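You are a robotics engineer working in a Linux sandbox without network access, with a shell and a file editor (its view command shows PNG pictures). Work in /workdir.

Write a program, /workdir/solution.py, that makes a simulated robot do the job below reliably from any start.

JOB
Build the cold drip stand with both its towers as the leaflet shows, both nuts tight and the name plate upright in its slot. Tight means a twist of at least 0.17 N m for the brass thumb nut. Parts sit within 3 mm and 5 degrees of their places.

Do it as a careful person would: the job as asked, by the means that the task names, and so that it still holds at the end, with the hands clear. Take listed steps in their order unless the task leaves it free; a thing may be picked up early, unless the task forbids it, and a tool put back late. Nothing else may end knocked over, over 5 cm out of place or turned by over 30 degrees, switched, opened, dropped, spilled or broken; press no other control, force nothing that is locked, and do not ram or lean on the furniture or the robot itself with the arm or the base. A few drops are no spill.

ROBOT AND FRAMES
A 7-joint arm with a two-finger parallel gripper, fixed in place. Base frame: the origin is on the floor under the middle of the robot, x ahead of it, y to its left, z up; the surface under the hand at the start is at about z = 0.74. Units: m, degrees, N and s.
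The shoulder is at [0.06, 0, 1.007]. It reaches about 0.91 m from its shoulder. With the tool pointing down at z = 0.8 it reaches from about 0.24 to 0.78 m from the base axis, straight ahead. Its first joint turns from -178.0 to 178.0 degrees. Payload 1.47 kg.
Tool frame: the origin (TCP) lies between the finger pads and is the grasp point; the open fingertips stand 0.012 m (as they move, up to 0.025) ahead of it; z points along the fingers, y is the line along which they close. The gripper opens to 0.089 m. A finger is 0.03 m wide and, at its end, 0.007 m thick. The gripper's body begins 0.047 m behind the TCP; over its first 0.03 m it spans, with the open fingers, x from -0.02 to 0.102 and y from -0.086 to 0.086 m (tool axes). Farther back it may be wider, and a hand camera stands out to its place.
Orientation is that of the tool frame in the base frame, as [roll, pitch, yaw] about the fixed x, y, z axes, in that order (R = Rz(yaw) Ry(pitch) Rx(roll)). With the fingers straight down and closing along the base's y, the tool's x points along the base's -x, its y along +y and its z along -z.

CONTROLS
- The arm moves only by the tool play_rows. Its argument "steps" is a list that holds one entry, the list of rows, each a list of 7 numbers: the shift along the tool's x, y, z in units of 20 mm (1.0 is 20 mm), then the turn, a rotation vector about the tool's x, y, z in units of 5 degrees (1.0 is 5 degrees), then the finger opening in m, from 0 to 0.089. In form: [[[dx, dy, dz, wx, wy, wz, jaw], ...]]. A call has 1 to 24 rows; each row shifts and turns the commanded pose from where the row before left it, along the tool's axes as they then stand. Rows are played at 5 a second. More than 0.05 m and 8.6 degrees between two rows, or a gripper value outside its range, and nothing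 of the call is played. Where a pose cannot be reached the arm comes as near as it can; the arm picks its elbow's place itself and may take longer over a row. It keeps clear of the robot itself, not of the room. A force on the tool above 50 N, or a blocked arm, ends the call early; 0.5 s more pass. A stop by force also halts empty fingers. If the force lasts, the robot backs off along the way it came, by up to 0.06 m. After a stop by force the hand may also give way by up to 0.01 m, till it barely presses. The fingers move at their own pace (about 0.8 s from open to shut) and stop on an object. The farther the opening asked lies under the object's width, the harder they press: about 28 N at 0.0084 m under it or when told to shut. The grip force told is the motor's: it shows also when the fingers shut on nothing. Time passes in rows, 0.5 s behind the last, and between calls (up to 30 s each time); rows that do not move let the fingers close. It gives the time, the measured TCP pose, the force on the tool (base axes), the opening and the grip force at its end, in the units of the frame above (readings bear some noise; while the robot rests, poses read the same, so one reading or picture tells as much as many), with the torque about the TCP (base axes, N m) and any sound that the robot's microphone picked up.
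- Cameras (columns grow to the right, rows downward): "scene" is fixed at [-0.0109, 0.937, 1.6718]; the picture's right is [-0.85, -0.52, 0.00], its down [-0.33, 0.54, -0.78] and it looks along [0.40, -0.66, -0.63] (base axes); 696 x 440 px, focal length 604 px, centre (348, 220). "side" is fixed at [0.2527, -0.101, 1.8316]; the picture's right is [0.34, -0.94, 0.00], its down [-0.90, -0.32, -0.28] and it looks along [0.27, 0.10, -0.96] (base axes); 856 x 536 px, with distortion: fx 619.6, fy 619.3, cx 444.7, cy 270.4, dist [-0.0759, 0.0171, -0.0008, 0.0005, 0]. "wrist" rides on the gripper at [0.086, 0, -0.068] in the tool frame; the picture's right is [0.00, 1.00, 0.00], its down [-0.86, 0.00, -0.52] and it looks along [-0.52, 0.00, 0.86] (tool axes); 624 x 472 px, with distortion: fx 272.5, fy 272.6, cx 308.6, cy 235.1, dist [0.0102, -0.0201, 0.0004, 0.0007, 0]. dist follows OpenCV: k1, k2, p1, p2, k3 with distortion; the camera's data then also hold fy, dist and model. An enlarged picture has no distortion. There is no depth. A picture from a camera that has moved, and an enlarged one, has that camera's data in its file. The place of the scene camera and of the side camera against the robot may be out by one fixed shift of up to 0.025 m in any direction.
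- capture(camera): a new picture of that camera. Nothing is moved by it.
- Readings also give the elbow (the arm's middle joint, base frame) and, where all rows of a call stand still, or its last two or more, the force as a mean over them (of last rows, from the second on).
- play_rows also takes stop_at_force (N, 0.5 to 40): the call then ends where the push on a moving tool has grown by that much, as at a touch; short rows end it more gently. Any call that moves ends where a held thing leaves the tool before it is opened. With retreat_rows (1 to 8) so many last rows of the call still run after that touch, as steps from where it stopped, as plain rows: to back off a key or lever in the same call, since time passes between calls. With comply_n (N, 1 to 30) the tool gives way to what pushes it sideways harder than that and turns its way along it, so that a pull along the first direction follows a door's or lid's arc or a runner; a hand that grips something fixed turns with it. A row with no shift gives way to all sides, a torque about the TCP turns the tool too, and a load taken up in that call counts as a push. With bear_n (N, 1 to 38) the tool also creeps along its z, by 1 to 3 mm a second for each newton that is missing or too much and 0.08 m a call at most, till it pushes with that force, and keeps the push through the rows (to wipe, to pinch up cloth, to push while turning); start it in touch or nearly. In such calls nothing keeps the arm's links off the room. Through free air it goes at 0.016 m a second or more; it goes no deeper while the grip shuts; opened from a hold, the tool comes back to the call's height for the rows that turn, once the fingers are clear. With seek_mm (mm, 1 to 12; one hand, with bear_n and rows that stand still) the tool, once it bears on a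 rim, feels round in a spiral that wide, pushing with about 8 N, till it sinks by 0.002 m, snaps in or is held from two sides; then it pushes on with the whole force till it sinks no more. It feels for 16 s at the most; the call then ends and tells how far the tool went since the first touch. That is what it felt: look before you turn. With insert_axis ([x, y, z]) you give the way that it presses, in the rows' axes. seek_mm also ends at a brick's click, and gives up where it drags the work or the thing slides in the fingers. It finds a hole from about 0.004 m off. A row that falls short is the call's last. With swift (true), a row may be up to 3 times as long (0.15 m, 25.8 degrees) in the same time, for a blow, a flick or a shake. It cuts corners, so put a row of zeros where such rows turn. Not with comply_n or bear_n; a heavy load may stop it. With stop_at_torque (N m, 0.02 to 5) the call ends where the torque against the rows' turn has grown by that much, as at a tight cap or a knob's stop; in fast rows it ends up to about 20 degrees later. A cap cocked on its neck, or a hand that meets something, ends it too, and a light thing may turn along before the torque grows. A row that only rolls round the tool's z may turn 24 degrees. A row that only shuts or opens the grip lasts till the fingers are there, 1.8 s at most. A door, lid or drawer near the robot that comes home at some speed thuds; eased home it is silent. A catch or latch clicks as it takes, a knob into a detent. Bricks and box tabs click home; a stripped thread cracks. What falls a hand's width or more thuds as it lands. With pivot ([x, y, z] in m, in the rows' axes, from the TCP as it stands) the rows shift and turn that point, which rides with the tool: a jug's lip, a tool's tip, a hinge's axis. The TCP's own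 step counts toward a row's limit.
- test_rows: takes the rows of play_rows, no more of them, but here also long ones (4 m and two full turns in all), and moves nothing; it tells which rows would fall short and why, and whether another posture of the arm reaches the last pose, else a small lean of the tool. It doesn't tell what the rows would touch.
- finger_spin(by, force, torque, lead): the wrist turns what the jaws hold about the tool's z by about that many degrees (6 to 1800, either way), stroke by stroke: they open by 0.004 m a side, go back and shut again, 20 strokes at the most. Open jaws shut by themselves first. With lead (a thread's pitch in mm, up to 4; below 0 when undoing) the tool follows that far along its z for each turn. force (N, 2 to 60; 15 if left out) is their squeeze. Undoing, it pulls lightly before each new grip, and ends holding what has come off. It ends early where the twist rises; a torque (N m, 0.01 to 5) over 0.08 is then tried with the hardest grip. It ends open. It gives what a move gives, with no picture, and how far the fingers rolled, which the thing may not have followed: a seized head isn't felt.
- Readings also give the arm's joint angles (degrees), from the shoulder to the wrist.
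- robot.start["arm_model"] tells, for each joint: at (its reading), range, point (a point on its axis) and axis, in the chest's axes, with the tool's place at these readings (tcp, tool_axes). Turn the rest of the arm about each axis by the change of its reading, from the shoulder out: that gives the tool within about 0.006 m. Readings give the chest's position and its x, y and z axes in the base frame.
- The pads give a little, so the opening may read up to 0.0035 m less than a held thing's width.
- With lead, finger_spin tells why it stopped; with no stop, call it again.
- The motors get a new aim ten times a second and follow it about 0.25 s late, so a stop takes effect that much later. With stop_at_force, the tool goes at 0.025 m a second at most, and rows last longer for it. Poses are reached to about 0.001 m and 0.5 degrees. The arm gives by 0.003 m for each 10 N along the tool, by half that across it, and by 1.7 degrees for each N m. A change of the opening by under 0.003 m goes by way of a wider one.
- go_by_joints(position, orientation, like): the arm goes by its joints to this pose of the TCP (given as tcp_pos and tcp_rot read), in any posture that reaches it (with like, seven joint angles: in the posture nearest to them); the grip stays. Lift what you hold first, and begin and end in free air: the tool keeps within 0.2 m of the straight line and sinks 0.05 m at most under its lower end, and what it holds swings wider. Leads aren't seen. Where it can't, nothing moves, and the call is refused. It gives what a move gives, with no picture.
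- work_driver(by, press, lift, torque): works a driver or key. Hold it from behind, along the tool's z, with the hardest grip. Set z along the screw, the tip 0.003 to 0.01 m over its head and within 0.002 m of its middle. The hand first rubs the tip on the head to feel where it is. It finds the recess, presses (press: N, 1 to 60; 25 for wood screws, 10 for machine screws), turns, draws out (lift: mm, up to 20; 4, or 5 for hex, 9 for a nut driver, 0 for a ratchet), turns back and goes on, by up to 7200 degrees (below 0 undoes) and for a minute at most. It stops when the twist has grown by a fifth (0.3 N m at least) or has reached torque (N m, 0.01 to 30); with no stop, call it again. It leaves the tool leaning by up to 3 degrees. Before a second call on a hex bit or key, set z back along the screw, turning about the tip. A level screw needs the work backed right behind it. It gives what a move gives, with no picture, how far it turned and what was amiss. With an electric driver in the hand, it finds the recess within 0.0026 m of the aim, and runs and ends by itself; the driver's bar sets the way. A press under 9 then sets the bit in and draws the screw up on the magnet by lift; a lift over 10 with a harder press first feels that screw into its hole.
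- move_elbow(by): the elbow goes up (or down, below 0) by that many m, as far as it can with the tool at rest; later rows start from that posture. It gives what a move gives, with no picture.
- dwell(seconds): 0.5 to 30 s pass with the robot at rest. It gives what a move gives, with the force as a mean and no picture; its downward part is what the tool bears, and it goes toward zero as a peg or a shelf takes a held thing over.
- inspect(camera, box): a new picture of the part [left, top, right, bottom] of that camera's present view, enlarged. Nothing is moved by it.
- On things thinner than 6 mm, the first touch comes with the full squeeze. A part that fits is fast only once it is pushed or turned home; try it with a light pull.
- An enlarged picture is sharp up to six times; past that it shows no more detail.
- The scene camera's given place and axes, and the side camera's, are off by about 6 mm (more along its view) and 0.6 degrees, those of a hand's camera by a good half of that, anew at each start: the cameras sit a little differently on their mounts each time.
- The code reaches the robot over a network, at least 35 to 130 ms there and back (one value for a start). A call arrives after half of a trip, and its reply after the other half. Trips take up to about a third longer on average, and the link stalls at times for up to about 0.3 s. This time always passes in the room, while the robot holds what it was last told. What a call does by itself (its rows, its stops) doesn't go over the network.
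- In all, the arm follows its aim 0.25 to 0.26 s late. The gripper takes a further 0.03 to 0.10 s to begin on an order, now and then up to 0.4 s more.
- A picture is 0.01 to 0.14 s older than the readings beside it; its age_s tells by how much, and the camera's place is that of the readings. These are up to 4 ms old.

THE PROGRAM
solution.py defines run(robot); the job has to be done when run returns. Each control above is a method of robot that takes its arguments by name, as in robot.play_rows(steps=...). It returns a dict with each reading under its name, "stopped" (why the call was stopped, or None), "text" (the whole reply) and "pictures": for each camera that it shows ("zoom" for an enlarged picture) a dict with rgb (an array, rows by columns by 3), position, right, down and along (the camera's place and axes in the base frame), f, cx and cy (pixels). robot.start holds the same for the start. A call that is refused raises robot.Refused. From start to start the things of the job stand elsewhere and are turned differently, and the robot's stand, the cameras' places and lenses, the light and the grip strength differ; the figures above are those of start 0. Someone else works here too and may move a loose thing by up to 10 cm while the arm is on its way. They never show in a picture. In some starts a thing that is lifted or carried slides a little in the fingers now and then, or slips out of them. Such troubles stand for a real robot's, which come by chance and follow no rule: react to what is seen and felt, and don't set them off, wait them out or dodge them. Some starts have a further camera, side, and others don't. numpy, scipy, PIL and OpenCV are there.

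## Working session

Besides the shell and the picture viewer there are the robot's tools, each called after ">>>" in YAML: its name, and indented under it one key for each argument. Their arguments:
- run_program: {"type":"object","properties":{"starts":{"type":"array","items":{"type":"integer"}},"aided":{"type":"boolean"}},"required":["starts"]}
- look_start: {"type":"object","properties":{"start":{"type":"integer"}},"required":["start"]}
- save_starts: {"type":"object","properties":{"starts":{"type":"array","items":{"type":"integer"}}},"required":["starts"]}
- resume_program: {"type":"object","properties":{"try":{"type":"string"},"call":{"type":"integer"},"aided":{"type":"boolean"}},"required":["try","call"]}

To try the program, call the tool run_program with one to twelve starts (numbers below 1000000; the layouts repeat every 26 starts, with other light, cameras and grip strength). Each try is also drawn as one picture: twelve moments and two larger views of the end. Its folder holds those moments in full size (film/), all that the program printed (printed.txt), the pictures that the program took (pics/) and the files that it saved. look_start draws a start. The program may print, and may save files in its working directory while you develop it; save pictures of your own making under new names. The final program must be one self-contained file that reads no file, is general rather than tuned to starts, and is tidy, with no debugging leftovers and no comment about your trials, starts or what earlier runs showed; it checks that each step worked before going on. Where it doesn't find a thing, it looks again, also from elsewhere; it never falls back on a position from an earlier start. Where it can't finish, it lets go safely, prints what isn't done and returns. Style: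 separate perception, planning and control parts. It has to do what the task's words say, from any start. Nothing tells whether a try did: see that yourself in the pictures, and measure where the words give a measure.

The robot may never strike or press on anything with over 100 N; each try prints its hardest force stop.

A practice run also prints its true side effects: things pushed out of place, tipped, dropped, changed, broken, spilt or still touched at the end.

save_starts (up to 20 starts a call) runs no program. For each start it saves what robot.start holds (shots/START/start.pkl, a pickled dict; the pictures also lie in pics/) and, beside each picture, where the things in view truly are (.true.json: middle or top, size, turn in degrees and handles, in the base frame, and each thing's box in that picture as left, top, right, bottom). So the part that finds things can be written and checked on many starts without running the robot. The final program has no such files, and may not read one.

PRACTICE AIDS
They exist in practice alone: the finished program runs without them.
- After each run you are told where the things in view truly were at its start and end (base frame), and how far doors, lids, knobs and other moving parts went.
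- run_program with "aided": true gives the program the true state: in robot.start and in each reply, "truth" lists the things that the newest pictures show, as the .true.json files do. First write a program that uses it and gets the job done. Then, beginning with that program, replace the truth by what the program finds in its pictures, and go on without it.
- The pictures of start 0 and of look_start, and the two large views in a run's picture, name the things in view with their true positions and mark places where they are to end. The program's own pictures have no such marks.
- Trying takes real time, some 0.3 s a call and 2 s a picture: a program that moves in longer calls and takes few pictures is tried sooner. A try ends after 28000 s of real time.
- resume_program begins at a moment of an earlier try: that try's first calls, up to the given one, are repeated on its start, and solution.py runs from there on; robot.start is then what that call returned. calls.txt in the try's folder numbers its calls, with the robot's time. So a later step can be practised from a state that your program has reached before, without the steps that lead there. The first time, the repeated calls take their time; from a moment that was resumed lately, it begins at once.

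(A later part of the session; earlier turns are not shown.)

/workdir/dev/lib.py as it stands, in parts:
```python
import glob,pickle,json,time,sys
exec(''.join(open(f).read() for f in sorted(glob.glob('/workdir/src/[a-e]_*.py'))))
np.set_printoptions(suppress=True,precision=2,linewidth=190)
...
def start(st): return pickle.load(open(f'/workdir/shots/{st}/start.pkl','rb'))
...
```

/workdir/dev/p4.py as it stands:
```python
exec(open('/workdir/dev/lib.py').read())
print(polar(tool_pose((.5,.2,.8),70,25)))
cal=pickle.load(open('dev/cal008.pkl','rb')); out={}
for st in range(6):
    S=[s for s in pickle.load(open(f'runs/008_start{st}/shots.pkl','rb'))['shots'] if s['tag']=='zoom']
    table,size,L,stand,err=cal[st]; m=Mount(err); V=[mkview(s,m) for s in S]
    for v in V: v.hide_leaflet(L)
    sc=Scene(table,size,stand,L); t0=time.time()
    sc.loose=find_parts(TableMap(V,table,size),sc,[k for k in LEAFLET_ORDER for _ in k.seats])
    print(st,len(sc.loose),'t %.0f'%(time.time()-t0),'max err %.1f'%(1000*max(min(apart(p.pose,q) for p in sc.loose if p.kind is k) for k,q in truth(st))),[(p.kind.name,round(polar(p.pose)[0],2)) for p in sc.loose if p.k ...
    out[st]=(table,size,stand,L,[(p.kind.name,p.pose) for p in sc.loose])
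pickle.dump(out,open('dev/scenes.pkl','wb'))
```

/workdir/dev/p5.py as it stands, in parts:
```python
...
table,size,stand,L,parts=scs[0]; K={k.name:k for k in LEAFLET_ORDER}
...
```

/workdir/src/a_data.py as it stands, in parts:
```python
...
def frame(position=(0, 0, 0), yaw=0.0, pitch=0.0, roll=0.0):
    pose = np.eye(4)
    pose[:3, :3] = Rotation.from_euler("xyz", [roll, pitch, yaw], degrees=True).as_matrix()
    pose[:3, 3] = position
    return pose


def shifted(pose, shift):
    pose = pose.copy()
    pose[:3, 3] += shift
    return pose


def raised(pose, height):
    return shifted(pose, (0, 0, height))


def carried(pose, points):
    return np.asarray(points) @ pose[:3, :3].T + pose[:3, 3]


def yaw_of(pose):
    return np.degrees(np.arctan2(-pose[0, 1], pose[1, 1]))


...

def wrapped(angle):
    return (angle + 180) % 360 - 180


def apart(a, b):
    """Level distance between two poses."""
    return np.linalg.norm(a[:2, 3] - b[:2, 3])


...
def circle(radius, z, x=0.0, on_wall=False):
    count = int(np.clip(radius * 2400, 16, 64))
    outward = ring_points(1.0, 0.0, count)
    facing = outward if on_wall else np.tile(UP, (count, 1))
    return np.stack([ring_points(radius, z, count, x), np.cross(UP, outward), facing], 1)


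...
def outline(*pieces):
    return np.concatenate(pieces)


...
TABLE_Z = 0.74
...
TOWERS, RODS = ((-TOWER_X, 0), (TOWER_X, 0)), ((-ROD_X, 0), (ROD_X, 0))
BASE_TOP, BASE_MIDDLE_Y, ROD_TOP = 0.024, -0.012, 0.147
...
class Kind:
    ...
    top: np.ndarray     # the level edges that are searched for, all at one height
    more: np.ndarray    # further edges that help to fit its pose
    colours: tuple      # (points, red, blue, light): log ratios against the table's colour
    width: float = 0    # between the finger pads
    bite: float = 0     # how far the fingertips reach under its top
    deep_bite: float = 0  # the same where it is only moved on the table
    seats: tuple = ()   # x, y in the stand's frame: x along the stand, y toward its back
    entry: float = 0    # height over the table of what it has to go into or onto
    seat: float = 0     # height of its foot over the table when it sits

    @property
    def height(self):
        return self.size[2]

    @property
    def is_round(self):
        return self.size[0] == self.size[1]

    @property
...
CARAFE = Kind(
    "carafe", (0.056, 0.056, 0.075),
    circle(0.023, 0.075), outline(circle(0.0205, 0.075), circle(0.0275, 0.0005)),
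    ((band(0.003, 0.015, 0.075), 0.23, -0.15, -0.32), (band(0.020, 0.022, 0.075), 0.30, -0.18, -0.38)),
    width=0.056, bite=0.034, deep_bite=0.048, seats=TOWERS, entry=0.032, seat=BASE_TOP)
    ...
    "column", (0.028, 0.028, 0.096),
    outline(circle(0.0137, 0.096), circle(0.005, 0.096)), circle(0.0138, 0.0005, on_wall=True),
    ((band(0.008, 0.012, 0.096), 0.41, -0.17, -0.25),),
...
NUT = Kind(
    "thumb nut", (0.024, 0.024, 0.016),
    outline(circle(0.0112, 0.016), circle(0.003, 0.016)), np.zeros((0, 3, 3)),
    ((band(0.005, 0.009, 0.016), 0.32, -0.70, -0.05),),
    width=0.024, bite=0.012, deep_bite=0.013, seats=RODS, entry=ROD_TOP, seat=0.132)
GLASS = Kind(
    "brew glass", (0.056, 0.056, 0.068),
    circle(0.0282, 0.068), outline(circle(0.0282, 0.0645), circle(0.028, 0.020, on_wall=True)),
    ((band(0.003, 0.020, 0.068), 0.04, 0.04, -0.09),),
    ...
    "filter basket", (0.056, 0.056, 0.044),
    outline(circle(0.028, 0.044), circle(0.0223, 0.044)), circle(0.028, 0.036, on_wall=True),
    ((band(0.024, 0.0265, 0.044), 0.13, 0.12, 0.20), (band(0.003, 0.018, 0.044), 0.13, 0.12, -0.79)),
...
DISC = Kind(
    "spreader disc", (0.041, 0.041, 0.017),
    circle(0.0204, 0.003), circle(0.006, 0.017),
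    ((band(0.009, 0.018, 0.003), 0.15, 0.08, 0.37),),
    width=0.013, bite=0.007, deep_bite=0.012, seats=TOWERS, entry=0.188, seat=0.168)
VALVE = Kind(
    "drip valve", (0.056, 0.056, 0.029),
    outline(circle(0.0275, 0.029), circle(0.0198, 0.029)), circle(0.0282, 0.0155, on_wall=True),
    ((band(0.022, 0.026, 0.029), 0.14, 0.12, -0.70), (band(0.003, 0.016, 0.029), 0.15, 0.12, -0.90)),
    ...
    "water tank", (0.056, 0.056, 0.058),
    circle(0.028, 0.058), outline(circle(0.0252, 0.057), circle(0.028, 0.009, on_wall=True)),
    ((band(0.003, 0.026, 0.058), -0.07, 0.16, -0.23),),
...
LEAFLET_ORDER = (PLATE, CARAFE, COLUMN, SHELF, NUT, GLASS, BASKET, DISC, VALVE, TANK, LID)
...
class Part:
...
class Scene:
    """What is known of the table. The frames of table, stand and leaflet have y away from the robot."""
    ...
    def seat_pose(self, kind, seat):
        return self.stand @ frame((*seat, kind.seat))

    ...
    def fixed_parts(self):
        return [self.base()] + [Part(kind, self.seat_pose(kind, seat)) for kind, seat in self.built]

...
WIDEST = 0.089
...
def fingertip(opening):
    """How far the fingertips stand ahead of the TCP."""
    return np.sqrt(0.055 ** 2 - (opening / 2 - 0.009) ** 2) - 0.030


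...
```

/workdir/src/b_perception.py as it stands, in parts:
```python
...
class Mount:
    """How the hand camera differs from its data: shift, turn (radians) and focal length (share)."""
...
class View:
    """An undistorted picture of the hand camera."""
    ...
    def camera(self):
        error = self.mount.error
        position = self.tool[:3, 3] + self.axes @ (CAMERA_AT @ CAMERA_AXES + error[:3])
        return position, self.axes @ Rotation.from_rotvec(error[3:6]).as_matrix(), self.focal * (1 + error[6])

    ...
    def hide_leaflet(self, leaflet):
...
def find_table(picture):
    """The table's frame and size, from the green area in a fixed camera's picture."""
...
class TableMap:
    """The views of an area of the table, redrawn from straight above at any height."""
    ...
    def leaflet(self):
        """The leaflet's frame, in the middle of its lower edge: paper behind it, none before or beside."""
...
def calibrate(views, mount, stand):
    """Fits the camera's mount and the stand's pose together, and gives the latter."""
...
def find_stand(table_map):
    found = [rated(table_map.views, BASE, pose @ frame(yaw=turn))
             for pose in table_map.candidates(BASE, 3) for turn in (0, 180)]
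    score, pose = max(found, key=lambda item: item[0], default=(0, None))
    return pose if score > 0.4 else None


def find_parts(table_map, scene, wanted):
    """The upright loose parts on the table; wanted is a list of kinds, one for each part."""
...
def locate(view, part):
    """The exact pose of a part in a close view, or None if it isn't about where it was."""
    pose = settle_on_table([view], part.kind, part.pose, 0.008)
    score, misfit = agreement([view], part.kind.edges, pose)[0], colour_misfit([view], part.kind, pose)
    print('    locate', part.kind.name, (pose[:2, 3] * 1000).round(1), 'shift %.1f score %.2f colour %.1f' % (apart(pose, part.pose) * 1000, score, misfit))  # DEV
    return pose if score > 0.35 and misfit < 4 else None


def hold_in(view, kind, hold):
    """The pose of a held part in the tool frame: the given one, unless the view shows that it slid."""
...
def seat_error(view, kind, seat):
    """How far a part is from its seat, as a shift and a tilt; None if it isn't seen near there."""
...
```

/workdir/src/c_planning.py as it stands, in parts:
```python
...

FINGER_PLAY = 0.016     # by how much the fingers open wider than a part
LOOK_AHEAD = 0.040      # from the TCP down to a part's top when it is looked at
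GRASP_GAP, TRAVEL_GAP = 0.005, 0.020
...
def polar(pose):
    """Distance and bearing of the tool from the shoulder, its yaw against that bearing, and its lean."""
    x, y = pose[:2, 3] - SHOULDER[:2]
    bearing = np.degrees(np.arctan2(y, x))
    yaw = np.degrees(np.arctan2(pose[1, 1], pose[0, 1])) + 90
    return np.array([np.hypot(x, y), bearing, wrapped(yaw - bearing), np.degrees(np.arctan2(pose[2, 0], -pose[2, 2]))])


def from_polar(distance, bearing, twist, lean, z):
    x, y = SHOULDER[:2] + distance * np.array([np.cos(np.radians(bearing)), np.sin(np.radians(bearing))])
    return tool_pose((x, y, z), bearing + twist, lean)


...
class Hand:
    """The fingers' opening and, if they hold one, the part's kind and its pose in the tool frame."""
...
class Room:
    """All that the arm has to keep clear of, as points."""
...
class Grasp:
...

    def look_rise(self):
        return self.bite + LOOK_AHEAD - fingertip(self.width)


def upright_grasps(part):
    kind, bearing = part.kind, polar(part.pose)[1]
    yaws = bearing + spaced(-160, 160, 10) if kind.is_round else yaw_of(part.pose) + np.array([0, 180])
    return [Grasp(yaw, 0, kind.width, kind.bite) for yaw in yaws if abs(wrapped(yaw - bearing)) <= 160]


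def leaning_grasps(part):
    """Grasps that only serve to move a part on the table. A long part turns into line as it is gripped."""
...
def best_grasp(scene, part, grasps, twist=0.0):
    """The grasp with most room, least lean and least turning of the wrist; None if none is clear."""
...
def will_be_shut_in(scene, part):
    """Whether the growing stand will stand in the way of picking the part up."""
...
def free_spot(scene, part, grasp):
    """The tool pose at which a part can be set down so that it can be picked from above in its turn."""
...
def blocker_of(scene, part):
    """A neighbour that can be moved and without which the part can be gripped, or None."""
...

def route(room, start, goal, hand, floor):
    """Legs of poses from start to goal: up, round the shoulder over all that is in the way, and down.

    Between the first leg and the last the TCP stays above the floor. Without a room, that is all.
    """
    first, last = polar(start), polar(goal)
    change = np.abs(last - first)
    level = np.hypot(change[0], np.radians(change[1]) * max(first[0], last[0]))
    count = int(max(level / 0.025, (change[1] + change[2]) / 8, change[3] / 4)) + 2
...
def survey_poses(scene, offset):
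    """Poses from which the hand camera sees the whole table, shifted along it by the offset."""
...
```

View /workdir/pics/a.png

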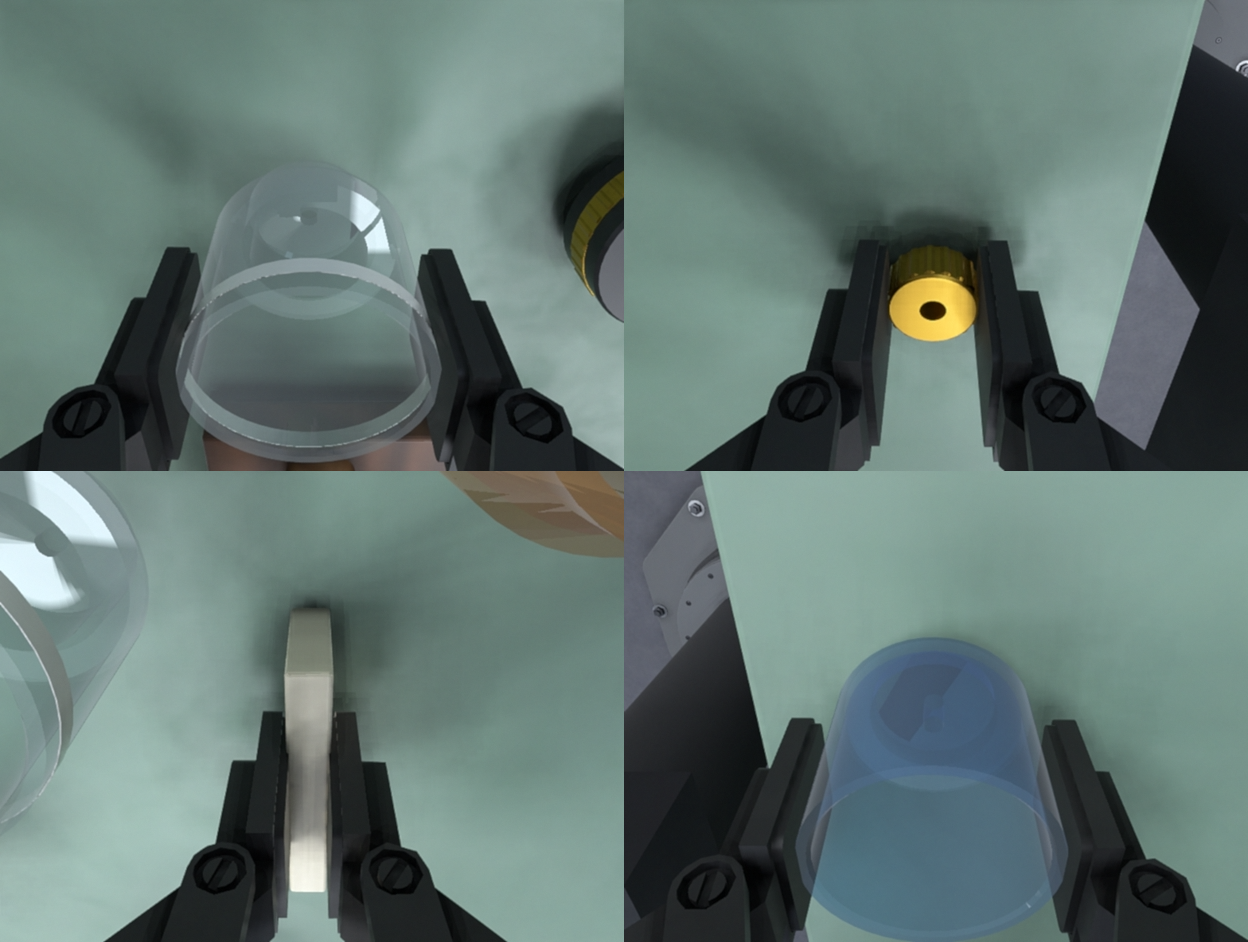

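```bash
cd /workdir; python3 - <<'E'
s=open('src/a_data.py').read()
def rep(a,b):
    global s
    assert a in s,a
    s=s.replace(a,b)
rep("outline(circle(0.0205, 0.075), circle(0.0275, 0.0005))","outline(circle(0.0206, 0.075), circle(0.0277, 0.001))")
rep("outline(circle(0.0137, 0.096), circle(0.005, 0.096)), circle(0.0138, 0.0005, on_wall=True)","outline(circle(0.0139, 0.096), circle(0.0047, 0.096)), circle(0.0139, 0.0, on_wall=True)")
rep("outline(circle(0.0112, 0.016), circle(0.003, 0.016)), np.zeros((0, 3, 3))","outline(circle(0.0108, 0.016), circle(0.0033, 0.016)), circle(0.0112, 0.0035, on_wall=True)")
rep("circle(0.0282, 0.068), outline(circle(0.0282, 0.0645), circle(0.028, 0.020, on_wall=True)),","circle(0.0283, 0.060), outline(circle(0.0283, 0.0643), circle(0.0283, 0.068), circle(0.028, 0.021, on_wall=True)),")
rep("outline(circle(0.028, 0.044), circle(0.0223, 0.044)), circle(0.028, 0.036, on_wall=True)","outline(circle(0.028, 0.044), circle(0.0219, 0.044)), circle(0.028, 0.0365, on_wall=True)")
rep("circle(0.0204, 0.003), circle(0.006, 0.017)","circle(0.0204, 0.0035), circle(0.0056, 0.017)")
rep("outline(circle(0.0275, 0.029), circle(0.0198, 0.029)), circle(0.0282, 0.0155, on_wall=True)","outline(circle(0.0276, 0.029), circle(0.0193, 0.029)), circle(0.028, 0.0145, on_wall=True)")
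rep("circle(0.028, 0.058), outline(circle(0.0252, 0.057), circle(0.028, 0.009, on_wall=True))","circle(0.0281, 0.058), outline(circle(0.0251, 0.057), circle(0.0281, 0.010, on_wall=True))")
open('src/a_data.py','w').write(s)

s=open('src/c_planning.py').read()
rep('''def route(room''','''def placement(scene, seat, hand, twist):
    """The tool pose that brings the held part to its seat, with the fingers closing across the stand."""
    beside = [part for part in scene.fixed_parts()[1:] if apart(part.pose, seat) > 0.001] + scene.loose
    room = Room(replace(scene, built=[], loose=beside))

    def cost(tool):
        gap = room.gap(tool, Hand(hand.kind.width + RELEASE_PLAY))
        return 400 * max(0.0, 0.012 - gap) + abs(polar(tool)[2] - twist) / 120 + 9 * (abs(polar(tool)[2]) > 160)

    return min((seat @ frame(yaw=turn) @ np.linalg.inv(hand.hold) for turn in (0, 180)), key=cost)


def travel_floor(scene, hand):
    """The height of the TCP at which hand and held part pass over every loose part, wherever it is."""
    tallest = max([part.kind.height for part in scene.loose] + [CARAFE.height if hand.kind is None else 0])
    hang = fingertip(0.02) + (0 if hand.kind is None else hand.kind.height - hand.kind.bite)
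    return TABLE_Z + tallest + TRAVEL_GAP + hang


def route(room''')
rep('''FINGER_PLAY = 0.016     # by how much the fingers open wider than a part
''','''FINGER_PLAY = 0.016     # by how much the fingers open wider than a part to take it
RELEASE_PLAY = 0.012    # and to let it go
''')
s+='''

def calibration_poses(stand):
    """Close views of the stand's base from three sides."""
    distance, bearing = polar(stand)[:2]
    return [from_polar(distance, bearing, twist, 0, TABLE_Z + 0.20) for twist in (-90, 0, 90)]
'''
open('src/c_planning.py','w').write(s)
E
cat > src/d_control.py <<'E'


# ======================================================================================
# Control
# ======================================================================================

SURVEY_BOX, CLOSE_BOX = [104, 0, 520, 314], [130, 125, 490, 397]
SQUEEZE = 0.012         # by how much the opening asked lies under a held part's width
NUT_PITCH_MM, NUT_TORQUE = 1.0, 0.22


class Mishap(Exception):
    """A step didn't work, but may if it is tried again."""


class Unfinished(Exception):
    """The job can't be finished."""


def line(start, goal, step=0.04, turn_step=8.0):
    """Evenly spaced poses after the start, up to the goal."""
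    shift = goal[:3, 3] - start[:3, 3]
    turn = Rotation.from_matrix(start[:3, :3].T @ goal[:3, :3]).as_rotvec(degrees=True)
    count = int(max(np.linalg.norm(shift) / step, np.linalg.norm(turn) / turn_step)) + 1
    poses = [shifted(start, shift * (i + 1) / count) for i in range(count)]
    for i, pose in enumerate(poses):
        pose[:3, :3] = start[:3, :3] @ Rotation.from_rotvec(turn * (i + 1) / count, degrees=True).as_matrix()
    return poses


class Aim:
    """A Kalman filter for the robot's commanded pose: rows shift it, and readings scatter about it."""
    SCATTER = np.diag([0.001] * 3 + [0.004] * 3) ** 2

    def __init__(self, pose):
        self.pose, self.doubt = pose, 2 * self.SCATTER

    def follow(self, goal, measured):
        x, y, z = goal[:3, 3] - self.pose[:3, 3]
        lever = np.eye(6)
        lever[:3, 3:] = [[0, z, -y], [-z, 0, x], [y, -x, 0]]
        doubt = lever @ self.doubt @ lever.T + 0.02 * self.SCATTER
        gain = doubt @ np.linalg.inv(doubt + self.SCATTER)
        error = gain @ np.r_[measured[:3, 3] - goal[:3, 3],
                             Rotation.from_matrix(measured[:3, :3] @ goal[:3, :3].T).as_rotvec()]
        self.pose, self.doubt = shifted(goal, error[:3]), doubt - gain @ doubt
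        self.pose[:3, :3] = Rotation.from_rotvec(error[3:]).as_matrix() @ goal[:3, :3]

    def halt(self, measured):
        """After a stop on a straight way."""
        self.pose = shifted(self.pose, measured[:3, 3] - self.pose[:3, 3])
        self.doubt[:3, :3] += self.SCATTER[:3, :3]


class Arm:
    def __init__(self, robot):
        self.robot, self.mount = robot, Mount()
        self.hand, self.jaw = Hand(WIDEST), WIDEST
        self.read(robot.start)
        self.aim = Aim(self.pose)

    def read(self, reply):
        self.reply, self.opening = reply, reply["gripper_width"]
        self.pose = frame(reply["tcp_pos"], *reply["tcp_rot"][::-1])

    def look(self, box):
        picture = self.robot.inspect(camera="wrist", box=box)["pictures"]["zoom"]
        dev_shot(self, picture)  # DEV
        return View(picture, self.pose, self.opening, self.mount)

    def play(self, poses, **options):
        """Moves through the poses, and tells whether the last was reached without a stop."""
        for first in range(0, len(poses), 24):
            batch = poses[first:first + 24]
            steps = [np.linalg.inv(a) @ b for a, b in zip([self.aim.pose] + batch, batch)]
            rows = [np.r_[step[:3, 3] / 0.02, Rotation.from_matrix(step[:3, :3]).as_rotvec(degrees=True) / 5,
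                          self.jaw].tolist() for step in steps]
            self.read(self.robot.play_rows(steps=[rows], **options))
            dev_move(self, batch, options)  # DEV
            if self.reply["stopped"] or np.linalg.norm(self.pose[:3, 3] - batch[-1][:3, 3]) > 0.008:
                if "stop_at_force" in options:
                    self.aim.halt(self.pose)
                else:
                    self.aim = Aim(self.pose)
                return False
            if first + 24 < len(poses):
                self.aim.pose = batch[-1]
            else:
                self.aim.follow(batch[-1], self.pose)
        return True

    def travel(self, legs):
        """Moves along the legs, with a short rest after each so that no corner is cut."""
        poses = []
        for leg in legs:
            if len(leg) > 2 or not np.allclose(leg[0], leg[1], atol=0.001):
                poses += [pose for a, b in zip(leg, leg[1:]) for pose in line(a, b)] + [leg[-1]]
        arrived = self.play(poses or [legs[-1][-1]])
        self.check_hold()
        if not arrived:
            raise Mishap(f"the arm didn't get where it was going ({self.reply['stopped']})")

    def rise(self, height):
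        goal = raised(self.aim.pose, height)
        self.play(line(self.aim.pose, goal, 0.015) + [goal])

    def feel_toward(self, goal, force):
        """Goes straight to the goal, and tells whether something was touched before it."""
        return not self.play(line(self.aim.pose, goal, 0.005), stop_at_force=force)

    def set_jaw(self, opening):
        self.jaw = float(np.clip(opening, 0, WIDEST))
        self.play([self.aim.pose])

    def grip(self, width):
        """Shuts the fingers, and tells whether they hold something of that width."""
        self.set_jaw(width - SQUEEZE)
        return -0.004 < self.opening - width < 0.003

    def release(self, opening):
        self.hand = Hand(min(opening, WIDEST))
        self.set_jaw(opening)

    def check_hold(self):
        if self.hand.kind is not None and self.opening < self.jaw + 0.003:
            name, self.hand = self.hand.kind.name, Hand(self.jaw)
            raise Mishap(f"the {name} slipped out of the fingers")

    def spin_nut(self):
        """Runs the held nut down its thread until the twist rises. The fingers end open."""
        self.hand = Hand(NUT.width + RELEASE_PLAY)
        self.jaw = self.hand.opening
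        for _ in range(4):
            self.read(self.robot.finger_spin(by=1800, force=15, torque=NUT_TORQUE, lead=NUT_PITCH_MM))
            print('    spin', self.reply['fingers rolled'], self.reply['tcp_pos'], self.reply['tcp_rot'], self.reply['stopped'], self.reply['t'])  # DEV
            if self.reply["stopped"]:
                break
        self.aim = Aim(self.pose)

    def twist_nut(self):
        """Turns the gripped nut in small steps until it is tight, and gives the twist that it took."""
        twists = []
        for _ in range(40):
            self.play([self.aim.pose @ frame(yaw=1.5)])
            twists.append(self.reply["moment"][2])
            if len(twists) >= 3 and np.mean(twists[-3:]) >= NUT_TORQUE:
                break
        print('    twists', twists)  # DEV
        return np.convolve(twists, np.ones(3) / 3, "valid").max()
E
cat > src/e_job.py <<'E'


# ======================================================================================
# The job
# ======================================================================================

SURVEY_OFFSETS = (0.0, 0.10, -0.10)
HOVER = 0.022           # from a held part's foot down to what it goes into, while it is looked at
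TRIAL_OFFSETS = ((0, 0), (0, 0), (0.002, 0), (-0.002, 0), (0, 0.002), (0, -0.002))
PLACE_TOLERANCE, TILT_TOLERANCE, TIGHT = 0.003, 5.0, 0.17
ATTEMPTS = 6


class Job:
    def __init__(self, robot):
        self.arm = Arm(robot)
        self.scene = Scene(*find_table(robot.start["pictures"]["scene"]))
        self.steps = [(kind, seat) for kind in LEAFLET_ORDER for seat in kind.seats]

    def left_to_do(self):
        return [step for step in self.steps if step not in self.scene.built]

    def go_to(self, goal, floor=None):
        scene, arm = self.scene, self.arm
        if scene.stand is None:
            legs = route(None, arm.aim.pose, goal, arm.hand, TABLE_Z + 0.34)
        else:
            legs = route(Room(scene), arm.aim.pose, goal, arm.hand, floor or travel_floor(scene, arm.hand))
        if legs is None:
            raise Mishap("there is no clear way for the arm")
        arm.travel(legs)

    # ---- Looking round

    def views_from(self, poses, box):
        self.arm.release(WIDEST)
        views = []
        for pose in poses:
            self.go_to(pose, TABLE_Z + 0.19)
            views.append(self.arm.look(box))
        return views

    def map_of(self, views):
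        for view in views:
            view.hide_leaflet(self.scene.leaflet)
        return TableMap(views, self.scene.table, self.scene.table_size)

    def explore(self):
        """Finds leaflet, stand and parts, and calibrates the hand camera."""
        scene, views = self.scene, []
        for offset in SURVEY_OFFSETS:
            views += self.views_from(survey_poses(scene, offset), SURVEY_BOX)
            scene.leaflet = TableMap(views, scene.table, scene.table_size).leaflet()
            scene.stand = None if scene.leaflet is None else find_stand(self.map_of(views))
            if scene.stand is not None:
                break
        else:
            raise Unfinished("the stand's base wasn't found")
        scene.stand = calibrate(views, self.arm.mount, scene.stand)
        close_views = self.views_from(calibration_poses(scene.stand), SURVEY_BOX)
        scene.stand = calibrate(views + close_views, self.arm.mount, scene.stand)
        print('stand', scene.stand[:2, 3] * 1000, yaw_of(scene.stand), 'mount', self.arm.mount.error * 1000)  # DEV
        self.take_stock(views)

    def take_stock(self, views=None):
        """Finds the loose parts, with further rounds of views while any is missing."""
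        wanted = [kind for kind, _ in self.left_to_do()]
        views = views or []
        for offset in SURVEY_OFFSETS:
            if offset or not views:
                views = views + self.views_from(survey_poses(self.scene, offset), SURVEY_BOX)
            self.scene.loose = find_parts(self.map_of(views), self.scene, wanted)
            print('stock', len(self.scene.loose), 'of', len(wanted), [(p.kind.name, (p.pose[:2, 3] * 1000).round().tolist()) for p in self.scene.loose])  # DEV
            if len(self.scene.loose) == len(wanted):
                break

    # ---- Picking and setting down

    def approach(self, part, grasp):
        """Brings the open fingers over a part and finds its exact pose."""
        arm = self.arm
        arm.jaw = arm.hand.opening = grasp.opening
        self.go_to(raised(grasp.tool(part), grasp.look_rise()))
        pose = locate(arm.look(CLOSE_BOX), part)
        if pose is None:
            raise Mishap(f"the {part.kind.name} isn't where it was")
        if not part.kind.is_round:
            grasp.yaw += wrapped(yaw_of(pose) - yaw_of(part.pose))
        part.pose = pose

    def pick(self, part, grasp):
        arm, kind = self.arm, part.kind
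        self.approach(part, grasp)
        tool = grasp.tool(part)
        arm.play(line(arm.aim.pose, raised(tool, grasp.bite + 0.006), 0.01))
        if arm.feel_toward(tool, 6) and arm.pose[2, 3] > tool[2, 3] + 0.002:
            raise Mishap(f"the fingers met something beside the {kind.name}")
        if not arm.grip(grasp.width):
            raise Mishap(f"the fingers didn't get hold of the {kind.name}")
        self.scene.loose.remove(part)
        arm.hand = Hand(grasp.width, kind, grasp.hold(part, arm.pose))
        arm.rise(grasp.look_rise())
        arm.check_hold()

    def move_aside(self, part, grasp):
        """Sets a part down on a free spot where it can be picked from above."""
        print('  move aside', part.kind.name, (part.pose[:2, 3] * 1000).round(), grasp)  # DEV
        arm, spot = self.arm, free_spot(self.scene, part, grasp)
        if spot is None:
            raise Unfinished(f"there is no free spot for the {part.kind.name}")
        self.pick(part, grasp)
        self.go_to(raised(spot, 0.025))
        arm.feel_toward(raised(spot, -0.004), 4)
        arm.check_hold()
        part.pose = standing(arm.pose @ arm.hand.hold)
        arm.release(grasp.opening)
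        self.scene.loose.append(part)
        arm.rise(grasp.look_rise())

    def clear_the_way(self):
        """Moves the parts that the growing stand would shut in."""
        for part in list(self.scene.loose):
            if will_be_shut_in(self.scene, part):
                grasp = best_grasp(self.scene, part, leaning_grasps(part))
                if grasp is not None:
                    self.move_aside(part, grasp)

    def fetch(self, kind, seat):
        """Picks a part of the kind from above, after moving it or a neighbour if need be."""
        scene = self.scene
        for _ in range(4):
            parts = sorted((part for part in scene.loose if part.kind is kind), key=lambda part: apart(part.pose, seat))
            if not parts:
                raise Mishap(f"no {kind.name} was found")
            for part in parts:
                grasp = best_grasp(scene, part, upright_grasps(part), polar(self.arm.pose)[2])
                if grasp is not None:
                    return self.pick(part, grasp)
            part = parts[0] if best_grasp(scene, parts[0], leaning_grasps(parts[0])) else blocker_of(scene, parts[0])
            if part is None:
                break
            self.move_aside(part, best_grasp(scene, part, leaning_grasps(part)))
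        raise Mishap(f"the {kind.name} can't be reached")

    # ---- Building

    def insert(self, seat):
        """Lowers the held part by touch until it sits, a nut on its thread and a disc over its ledge."""
        arm, kind = self.arm, self.arm.hand.kind
        rest = raised(seat, kind.let_go)
        tool = placement(self.scene, rest, arm.hand, polar(arm.pose)[2])
        rest = standing(tool @ arm.hand.hold, rest[2, 3])
        rise = kind.entry + HOVER - kind.seat - kind.let_go
        self.go_to(raised(tool, rise))
        for offset in TRIAL_OFFSETS:
            arm.hand.hold = hold_in(arm.look(CLOSE_BOX), kind, arm.hand.hold)
            tool = rest @ frame((*offset, 0)) @ np.linalg.inv(arm.hand.hold)
            arm.play(line(arm.aim.pose, raised(tool, rise - HOVER + 0.008), 0.008))
            touched = arm.feel_toward(raised(tool, 0 if kind is DISC else -0.004), 5)
            arm.check_hold()
            short = (arm.pose @ arm.hand.hold)[2, 3] - rest[2, 3]
            print('    short %.1f' % (short * 1000), touched, ((np.linalg.inv(rest) @ arm.pose @ arm.hand.hold)[:2, 3] * 1000).round(1))  # DEV
            if short < 0.0025 and (touched or kind is DISC):
                return
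            arm.rise(rise - short)
            arm.check_hold()
        raise Mishap(f"the {kind.name} doesn't go into its place")

    def tighten(self, seat):
        arm, twist = self.arm, polar(self.arm.pose)[2]
        arm.spin_nut()
        for _ in range(3):
            grasp = Grasp(polar(seat)[1] + twist, 0, NUT.width, NUT.bite)
            tool = grasp.tool(Part(NUT, seat))
            arm.play(line(arm.aim.pose, raised(tool, 0.003), 0.01))
            arm.feel_toward(tool, 6)
            taken = arm.twist_nut() if arm.grip(NUT.width) else 0.0
            arm.release(NUT.width + RELEASE_PLAY)
            if taken > TIGHT + 0.02:
                return
        raise Mishap("the thumb nut doesn't get tight")

    def install(self, kind, seat):
        arm, pose = self.arm, self.scene.seat_pose(kind, seat)
        self.fetch(kind, pose)
        self.insert(pose)
        if kind is NUT:
            self.tighten(pose)
        else:
            arm.release(kind.width + RELEASE_PLAY)
        arm.rise(pose[2, 3] + kind.height + LOOK_AHEAD - arm.aim.pose[2, 3])
        error = seat_error(arm.look(CLOSE_BOX), kind, pose)
        self.scene.built.append((kind, seat))

    def recover(self, mishap):
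        print(f"Looking again: {mishap}.")
        arm = self.arm
        if arm.hand.kind is not None:
            raise Unfinished(mishap)
        arm.release(arm.opening + RELEASE_PLAY)
        arm.rise(0.05)
        self.take_stock()

    def build(self):
        if not dev_restore(self):  # DEV
          self.explore()
        for kind, seat in self.left_to_do():
            dev_save(self, kind)  # DEV
            for attempt in range(ATTEMPTS):
                try:
                    if not self.scene.built:
                        self.clear_the_way()
                    self.install(kind, seat)
                    break
                except Mishap as mishap:
                    if attempt == ATTEMPTS - 1:
                        raise
                    self.recover(mishap)

    def withdraw(self):
        distance, bearing = polar(self.scene.table)[:2]
        self.go_to(from_polar(0.33, bearing, 0, 0, TABLE_Z + 0.38))


def run(robot):
    job = Job(robot)
    try:
        job.build()
    except (Mishap, Unfinished, robot.Refused) as reason:
        print(f"Stopped: {reason}.")
    job.withdraw()
    if job.left_to_do():
        print("Not done:", ", ".join(kind.name for kind, _ in job.left_to_do()))
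    else:
        print("The stand is built.")
    print('\n' * 1000)  # DEV
E
python3 - <<'E'
s=open('/workdir/src/a_data.py').read()
def rep(a,b):
    global s
    assert a in s,a
    s=s.replace(a,b)
rep('''    seat: float = 0     # height of its foot over the table when it sits
''','''    seat: float = 0     # height of its foot over the table when it sits
    let_go: float = 0   # how far over its seat the lowering ends
''')
rep("entry=ROD_TOP, seat=0.132)","entry=ROD_TOP, seat=0.132, let_go=0.006)")
rep("width=0.013, bite=0.007, deep_bite=0.012, seats=TOWERS, entry=0.188, seat=0.168)","width=0.013, bite=0.006, deep_bite=0.012, seats=TOWERS, entry=0.188, seat=0.168, let_go=0.0105)")
rep('''def wrapped(''','''def standing(pose, z=None):
    """The pose set upright, on the table or at a height."""
    return frame((*pose[:2, 3], TABLE_Z if z is None else z), yaw_of(pose))


def wrapped(''')
open('/workdir/src/a_data.py','w').write(s)
s=open('/workdir/src/c_planning.py').read()
rep('''    def look_rise(self):''','''    def hold(self, part, tool):
        """The part's pose in the tool frame once the fingers have centred it."""
        turn = yaw_of(tool) - yaw_of(part.pose)
        square = turn if part.kind.is_round else (turn + 45) % 90 - 45
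        hold = np.linalg.inv(tool) @ part.pose @ frame(yaw=square)
        return shifted(hold, (0, -carried(hold, (0, 0, part.kind.height - self.bite / 2))[1], 0))

    def look_rise(self):''')
open('/workdir/src/c_planning.py','w').write(s)
E
cat > dev/hooks.py <<'E'

import pickle, time
np.set_printoptions(suppress=True, precision=2, linewidth=200)
DEV_SHOTS, DEV_CALLS, DEV_STATE = [], [0], None
def dev_shot(arm, picture):
    import sys
    DEV_CALLS[0] += 1
    DEV_SHOTS.append(dict({k: v for k, v in picture.items() if k != 'rgb'}, tool=arm.pose, width=arm.opening, t=arm.reply['t'], mount=arm.mount.error.copy(),
                          tag=sys._getframe(2).f_code.co_name, kind=arm.hand.kind and arm.hand.kind.name, hold=arm.hand.hold,
                          png=cv2.imencode('.png', picture['rgb'][..., ::-1])[1]))
    with open('shots.pk', 'ab') as f: pickle.dump(DEV_SHOTS.pop(), f)
    print('   shot', DEV_CALLS[0] - 1)
def dev_move(arm, batch, options):
    import sys
    r = arm.reply
    print('   %-11s t%.0f n%d' % (sys._getframe(2).f_code.co_name, r['t'], len(batch)), (arm.pose[:3, 3] * 1000).round(1), 'err', ((arm.pose[:3, 3] - batch[-1][:3, 3]) * 1000).round(1),
          'F', r['ft_force'], 'w %.1f/%.0f' % (r['gripper_width'] * 1000, r['grip_force']), 'J3 %.0f J7 %.0f' % (r['joint angles'][2], r['joint angles'][6]), (r['stopped'] or '')[:70], r.get('sound') or '')
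def dev_save(job, kind):
    s = job.scene; n = len(s.built)
    print('== step', n, kind.name, 't', job.arm.reply['t'], 'cpu %.0f' % time.process_time())
    pickle.dump(dict(table=s.table, size=s.table_size, stand=s.stand, leaflet=s.leaflet, loose=[(p.kind.name, p.pose) for p in s.loose], built=[(k.name, q) for k, q in s.built],
                     mount=job.arm.mount.error, aim=job.arm.aim.pose, jaw=job.arm.jaw, t=job.arm.reply['t'], tool=job.arm.pose, reply={k: v for k, v in job.arm.reply.items() if k not in ('pictures', 'truth')}), open('state_%d.pkl' % n, 'wb'))
def dev_restore(job):
    if DEV_STATE is None: return False
    d = pickle.loads(DEV_STATE); K = {k.name: k for k in LEAFLET_ORDER}
    job.scene = Scene(d['table'], d['size'], d['stand'], d['leaflet'], [Part(K[n], p) for n, p in d['loose']], [(K[n], q) for n, q in d['built']])
    job.arm.mount.error = d['mount']; job.arm.aim = Aim(d['aim']); job.arm.jaw = d['jaw']; job.arm.hand = Hand(d['jaw'])
    return True
E
cat > build.py <<'E'
import sys,glob,re
text=''.join(open(f).read() for f in sorted(glob.glob('/workdir/src/[a-e]_*.py')))
if len(sys.argv)>1 and sys.argv[1]=='dev':
    text+=open('/workdir/dev/hooks.py').read()
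    if len(sys.argv)>2:
        text+='DEV_STATE = %r\n'%open(sys.argv[2],'rb').read()
        text=text.replace('''self.scene = Scene(*find_table(robot.start["pictures"]["scene"]))''','self.scene = None')
        text=text.replace('self.read(robot.start)','self.read(pickle.loads(DEV_STATE)["reply"])')
    if len(sys.argv)>3: text+=open(sys.argv[3]).read()
else:
    text=''.join(l for l in text.splitlines(True) if not l.rstrip().endswith('# DEV'))
    text=text.replace('          self.explore()','        self.explore()')
compile(text,'solution.py','exec')
open('/workdir/solution.py','w').write(text)
E
python3 build.py dev; python3 dev/p5.py | grep -E '^[a-z]|hold still|locate'; python3 dev/p4.py
```

```text
name plate
    locate name plate [425.  275.2] shift 1.0 score 0.97 colour 0.6
    hold still 0.76 [-0.4  0.   0. ] slid 0.89 [-1.5  1.5 -2.5]
carafe
    locate carafe [526.2 248.6] shift 0.1 score 0.81 colour 1.2
    hold still 0.68 [0.2 0.  0. ] slid 0.68 [ 4.  -1.5  2.5]
column
    locate column [359.7 401.4] shift 0.9 score 0.92 colour 1.3
    hold still 0.68 [-0.2  0.   0. ] slid 0.67 [0. 0. 0.]
column
    locate column [614.2 102.4] shift 0.5 score 0.86 colour 0.4
    hold still 0.73 [0.2 0.  0. ] slid 0.74 [-1.  1.  0.]
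shelf
    locate shelf [384.7   8.1] shift 0.8 score 0.93 colour 0.3
    hold still 0.80 [-0.2  0.   0. ] slid 0.80 [ 0.5 -0.5  0. ]
thumb nut
    locate thumb nut [ 284.3 -151.2] shift 1.3 score 0.94 colour 2.8
    hold still 0.86 [0.4 0.  0. ] slid 0.90 [-1.5  2.   0. ]
thumb nut
    locate thumb nut [661.5 -55.4] shift 1.7 score 0.93 colour 1.4
    hold still 0.82 [0. 0. 0.] slid 0.83 [-1.  1.  0.]
brew glass
    locate brew glass [ 522.4 -197.2] shift 1.4 score 0.83 colour 0.4
    hold still 0.73 [0. 0. 0.] slid 0.73 [0. 0. 0.]
filter basket
    locate filter basket [ 369.7 -403.9] shift 1.4 score 0.93 colour 1.5
    hold still 0.75 [-0.2  0.   0. ] slid 0.82 [ 0.5 -1.   0. ]
spreader disc
    locate spreader disc [ 535.6 -293.3] shift 2.0 score 0.85 colour 0.3
    hold still 0.63 [-0.2  0.   0. ] slid 0.76 [-3.5  3.  -7.5]
drip valve
    locate drip valve [ 413.1 -201.4] shift 1.7 score 0.89 colour 1.0
    hold still 0.84 [-0.2  0.   0. ] slid 0.83 [ 0.5 -0.5  0. ]
water tank
    locate water tank [285.9 305.2] shift 1.1 score 0.80 colour 0.2
    hold still 0.69 [-0.2  0.   0. ] slid 0.67 [ 0.5 -0.5  0. ]
tank lid
    locate tank lid [ 403.  -293.9] shift 1.1 score 0.88 colour 0.9
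    hold still 0.82 [-0.4  0.   0. ] slid 0.81 [-0.5  0.   0. ]
[ 0.48 24.44 45.56 25.  ]
0 20 t 34 max err 1.6 [('thumb nut', np.float64(0.6)), ('name plate', np.float64(0.46)), ('shelf', np.float64(0.32)), ('thumb nut', np.float64(0.27))]
1 20 t 28 max err 1.8 [('name plate', np.float64(0.58)), ('thumb nut', np.float64(0.49)), ('thumb nut', np.float64(0.58)), ('shelf', np.float64(0.33))]
2 20 t 31 max err 2.7 [('name plate', np.float64(0.69)), ('thumb nut', np.float64(0.51)), ('thumb nut', np.float64(0.61)), ('shelf', np.float64(0.31))]
3 20 t 31 max err 2.7 [('name plate', np.float64(0.62)), ('shelf', np.float64(0.29)), ('thumb nut', np.float64(0.75)), ('thumb nut', np.float64(0.47))]
4 20 t 28 max err 3.5 [('thumb nut', np.float64(0.61)), ('thumb nut', np.float64(0.62)), ('shelf', np.float64(0.3)), ('name plate', np.float64(0.4))]
5 20 t 27 max err 2.6 [('shelf', np.float64(0.41)), ('thumb nut', np.float64(0.41)), ('name plate', np.float64(0.74)), ('thumb nut', np.float64(0.71))]
```

```bash
cd /workdir; python3 - <<'E'
s=open('src/e_job.py').read()
s=s.replace("arm, twist = self.arm, polar(self.arm.pose)[2]\n        arm.spin_nut()","arm = self.arm\n        arm.spin_nut()").replace("Grasp(polar(seat)[1] + twist, 0,","Grasp(polar(seat)[1] + 30, 0,")
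open('src/e_job.py','w').write(s)
E
python3 build.py dev
```

```text
(no output)
```

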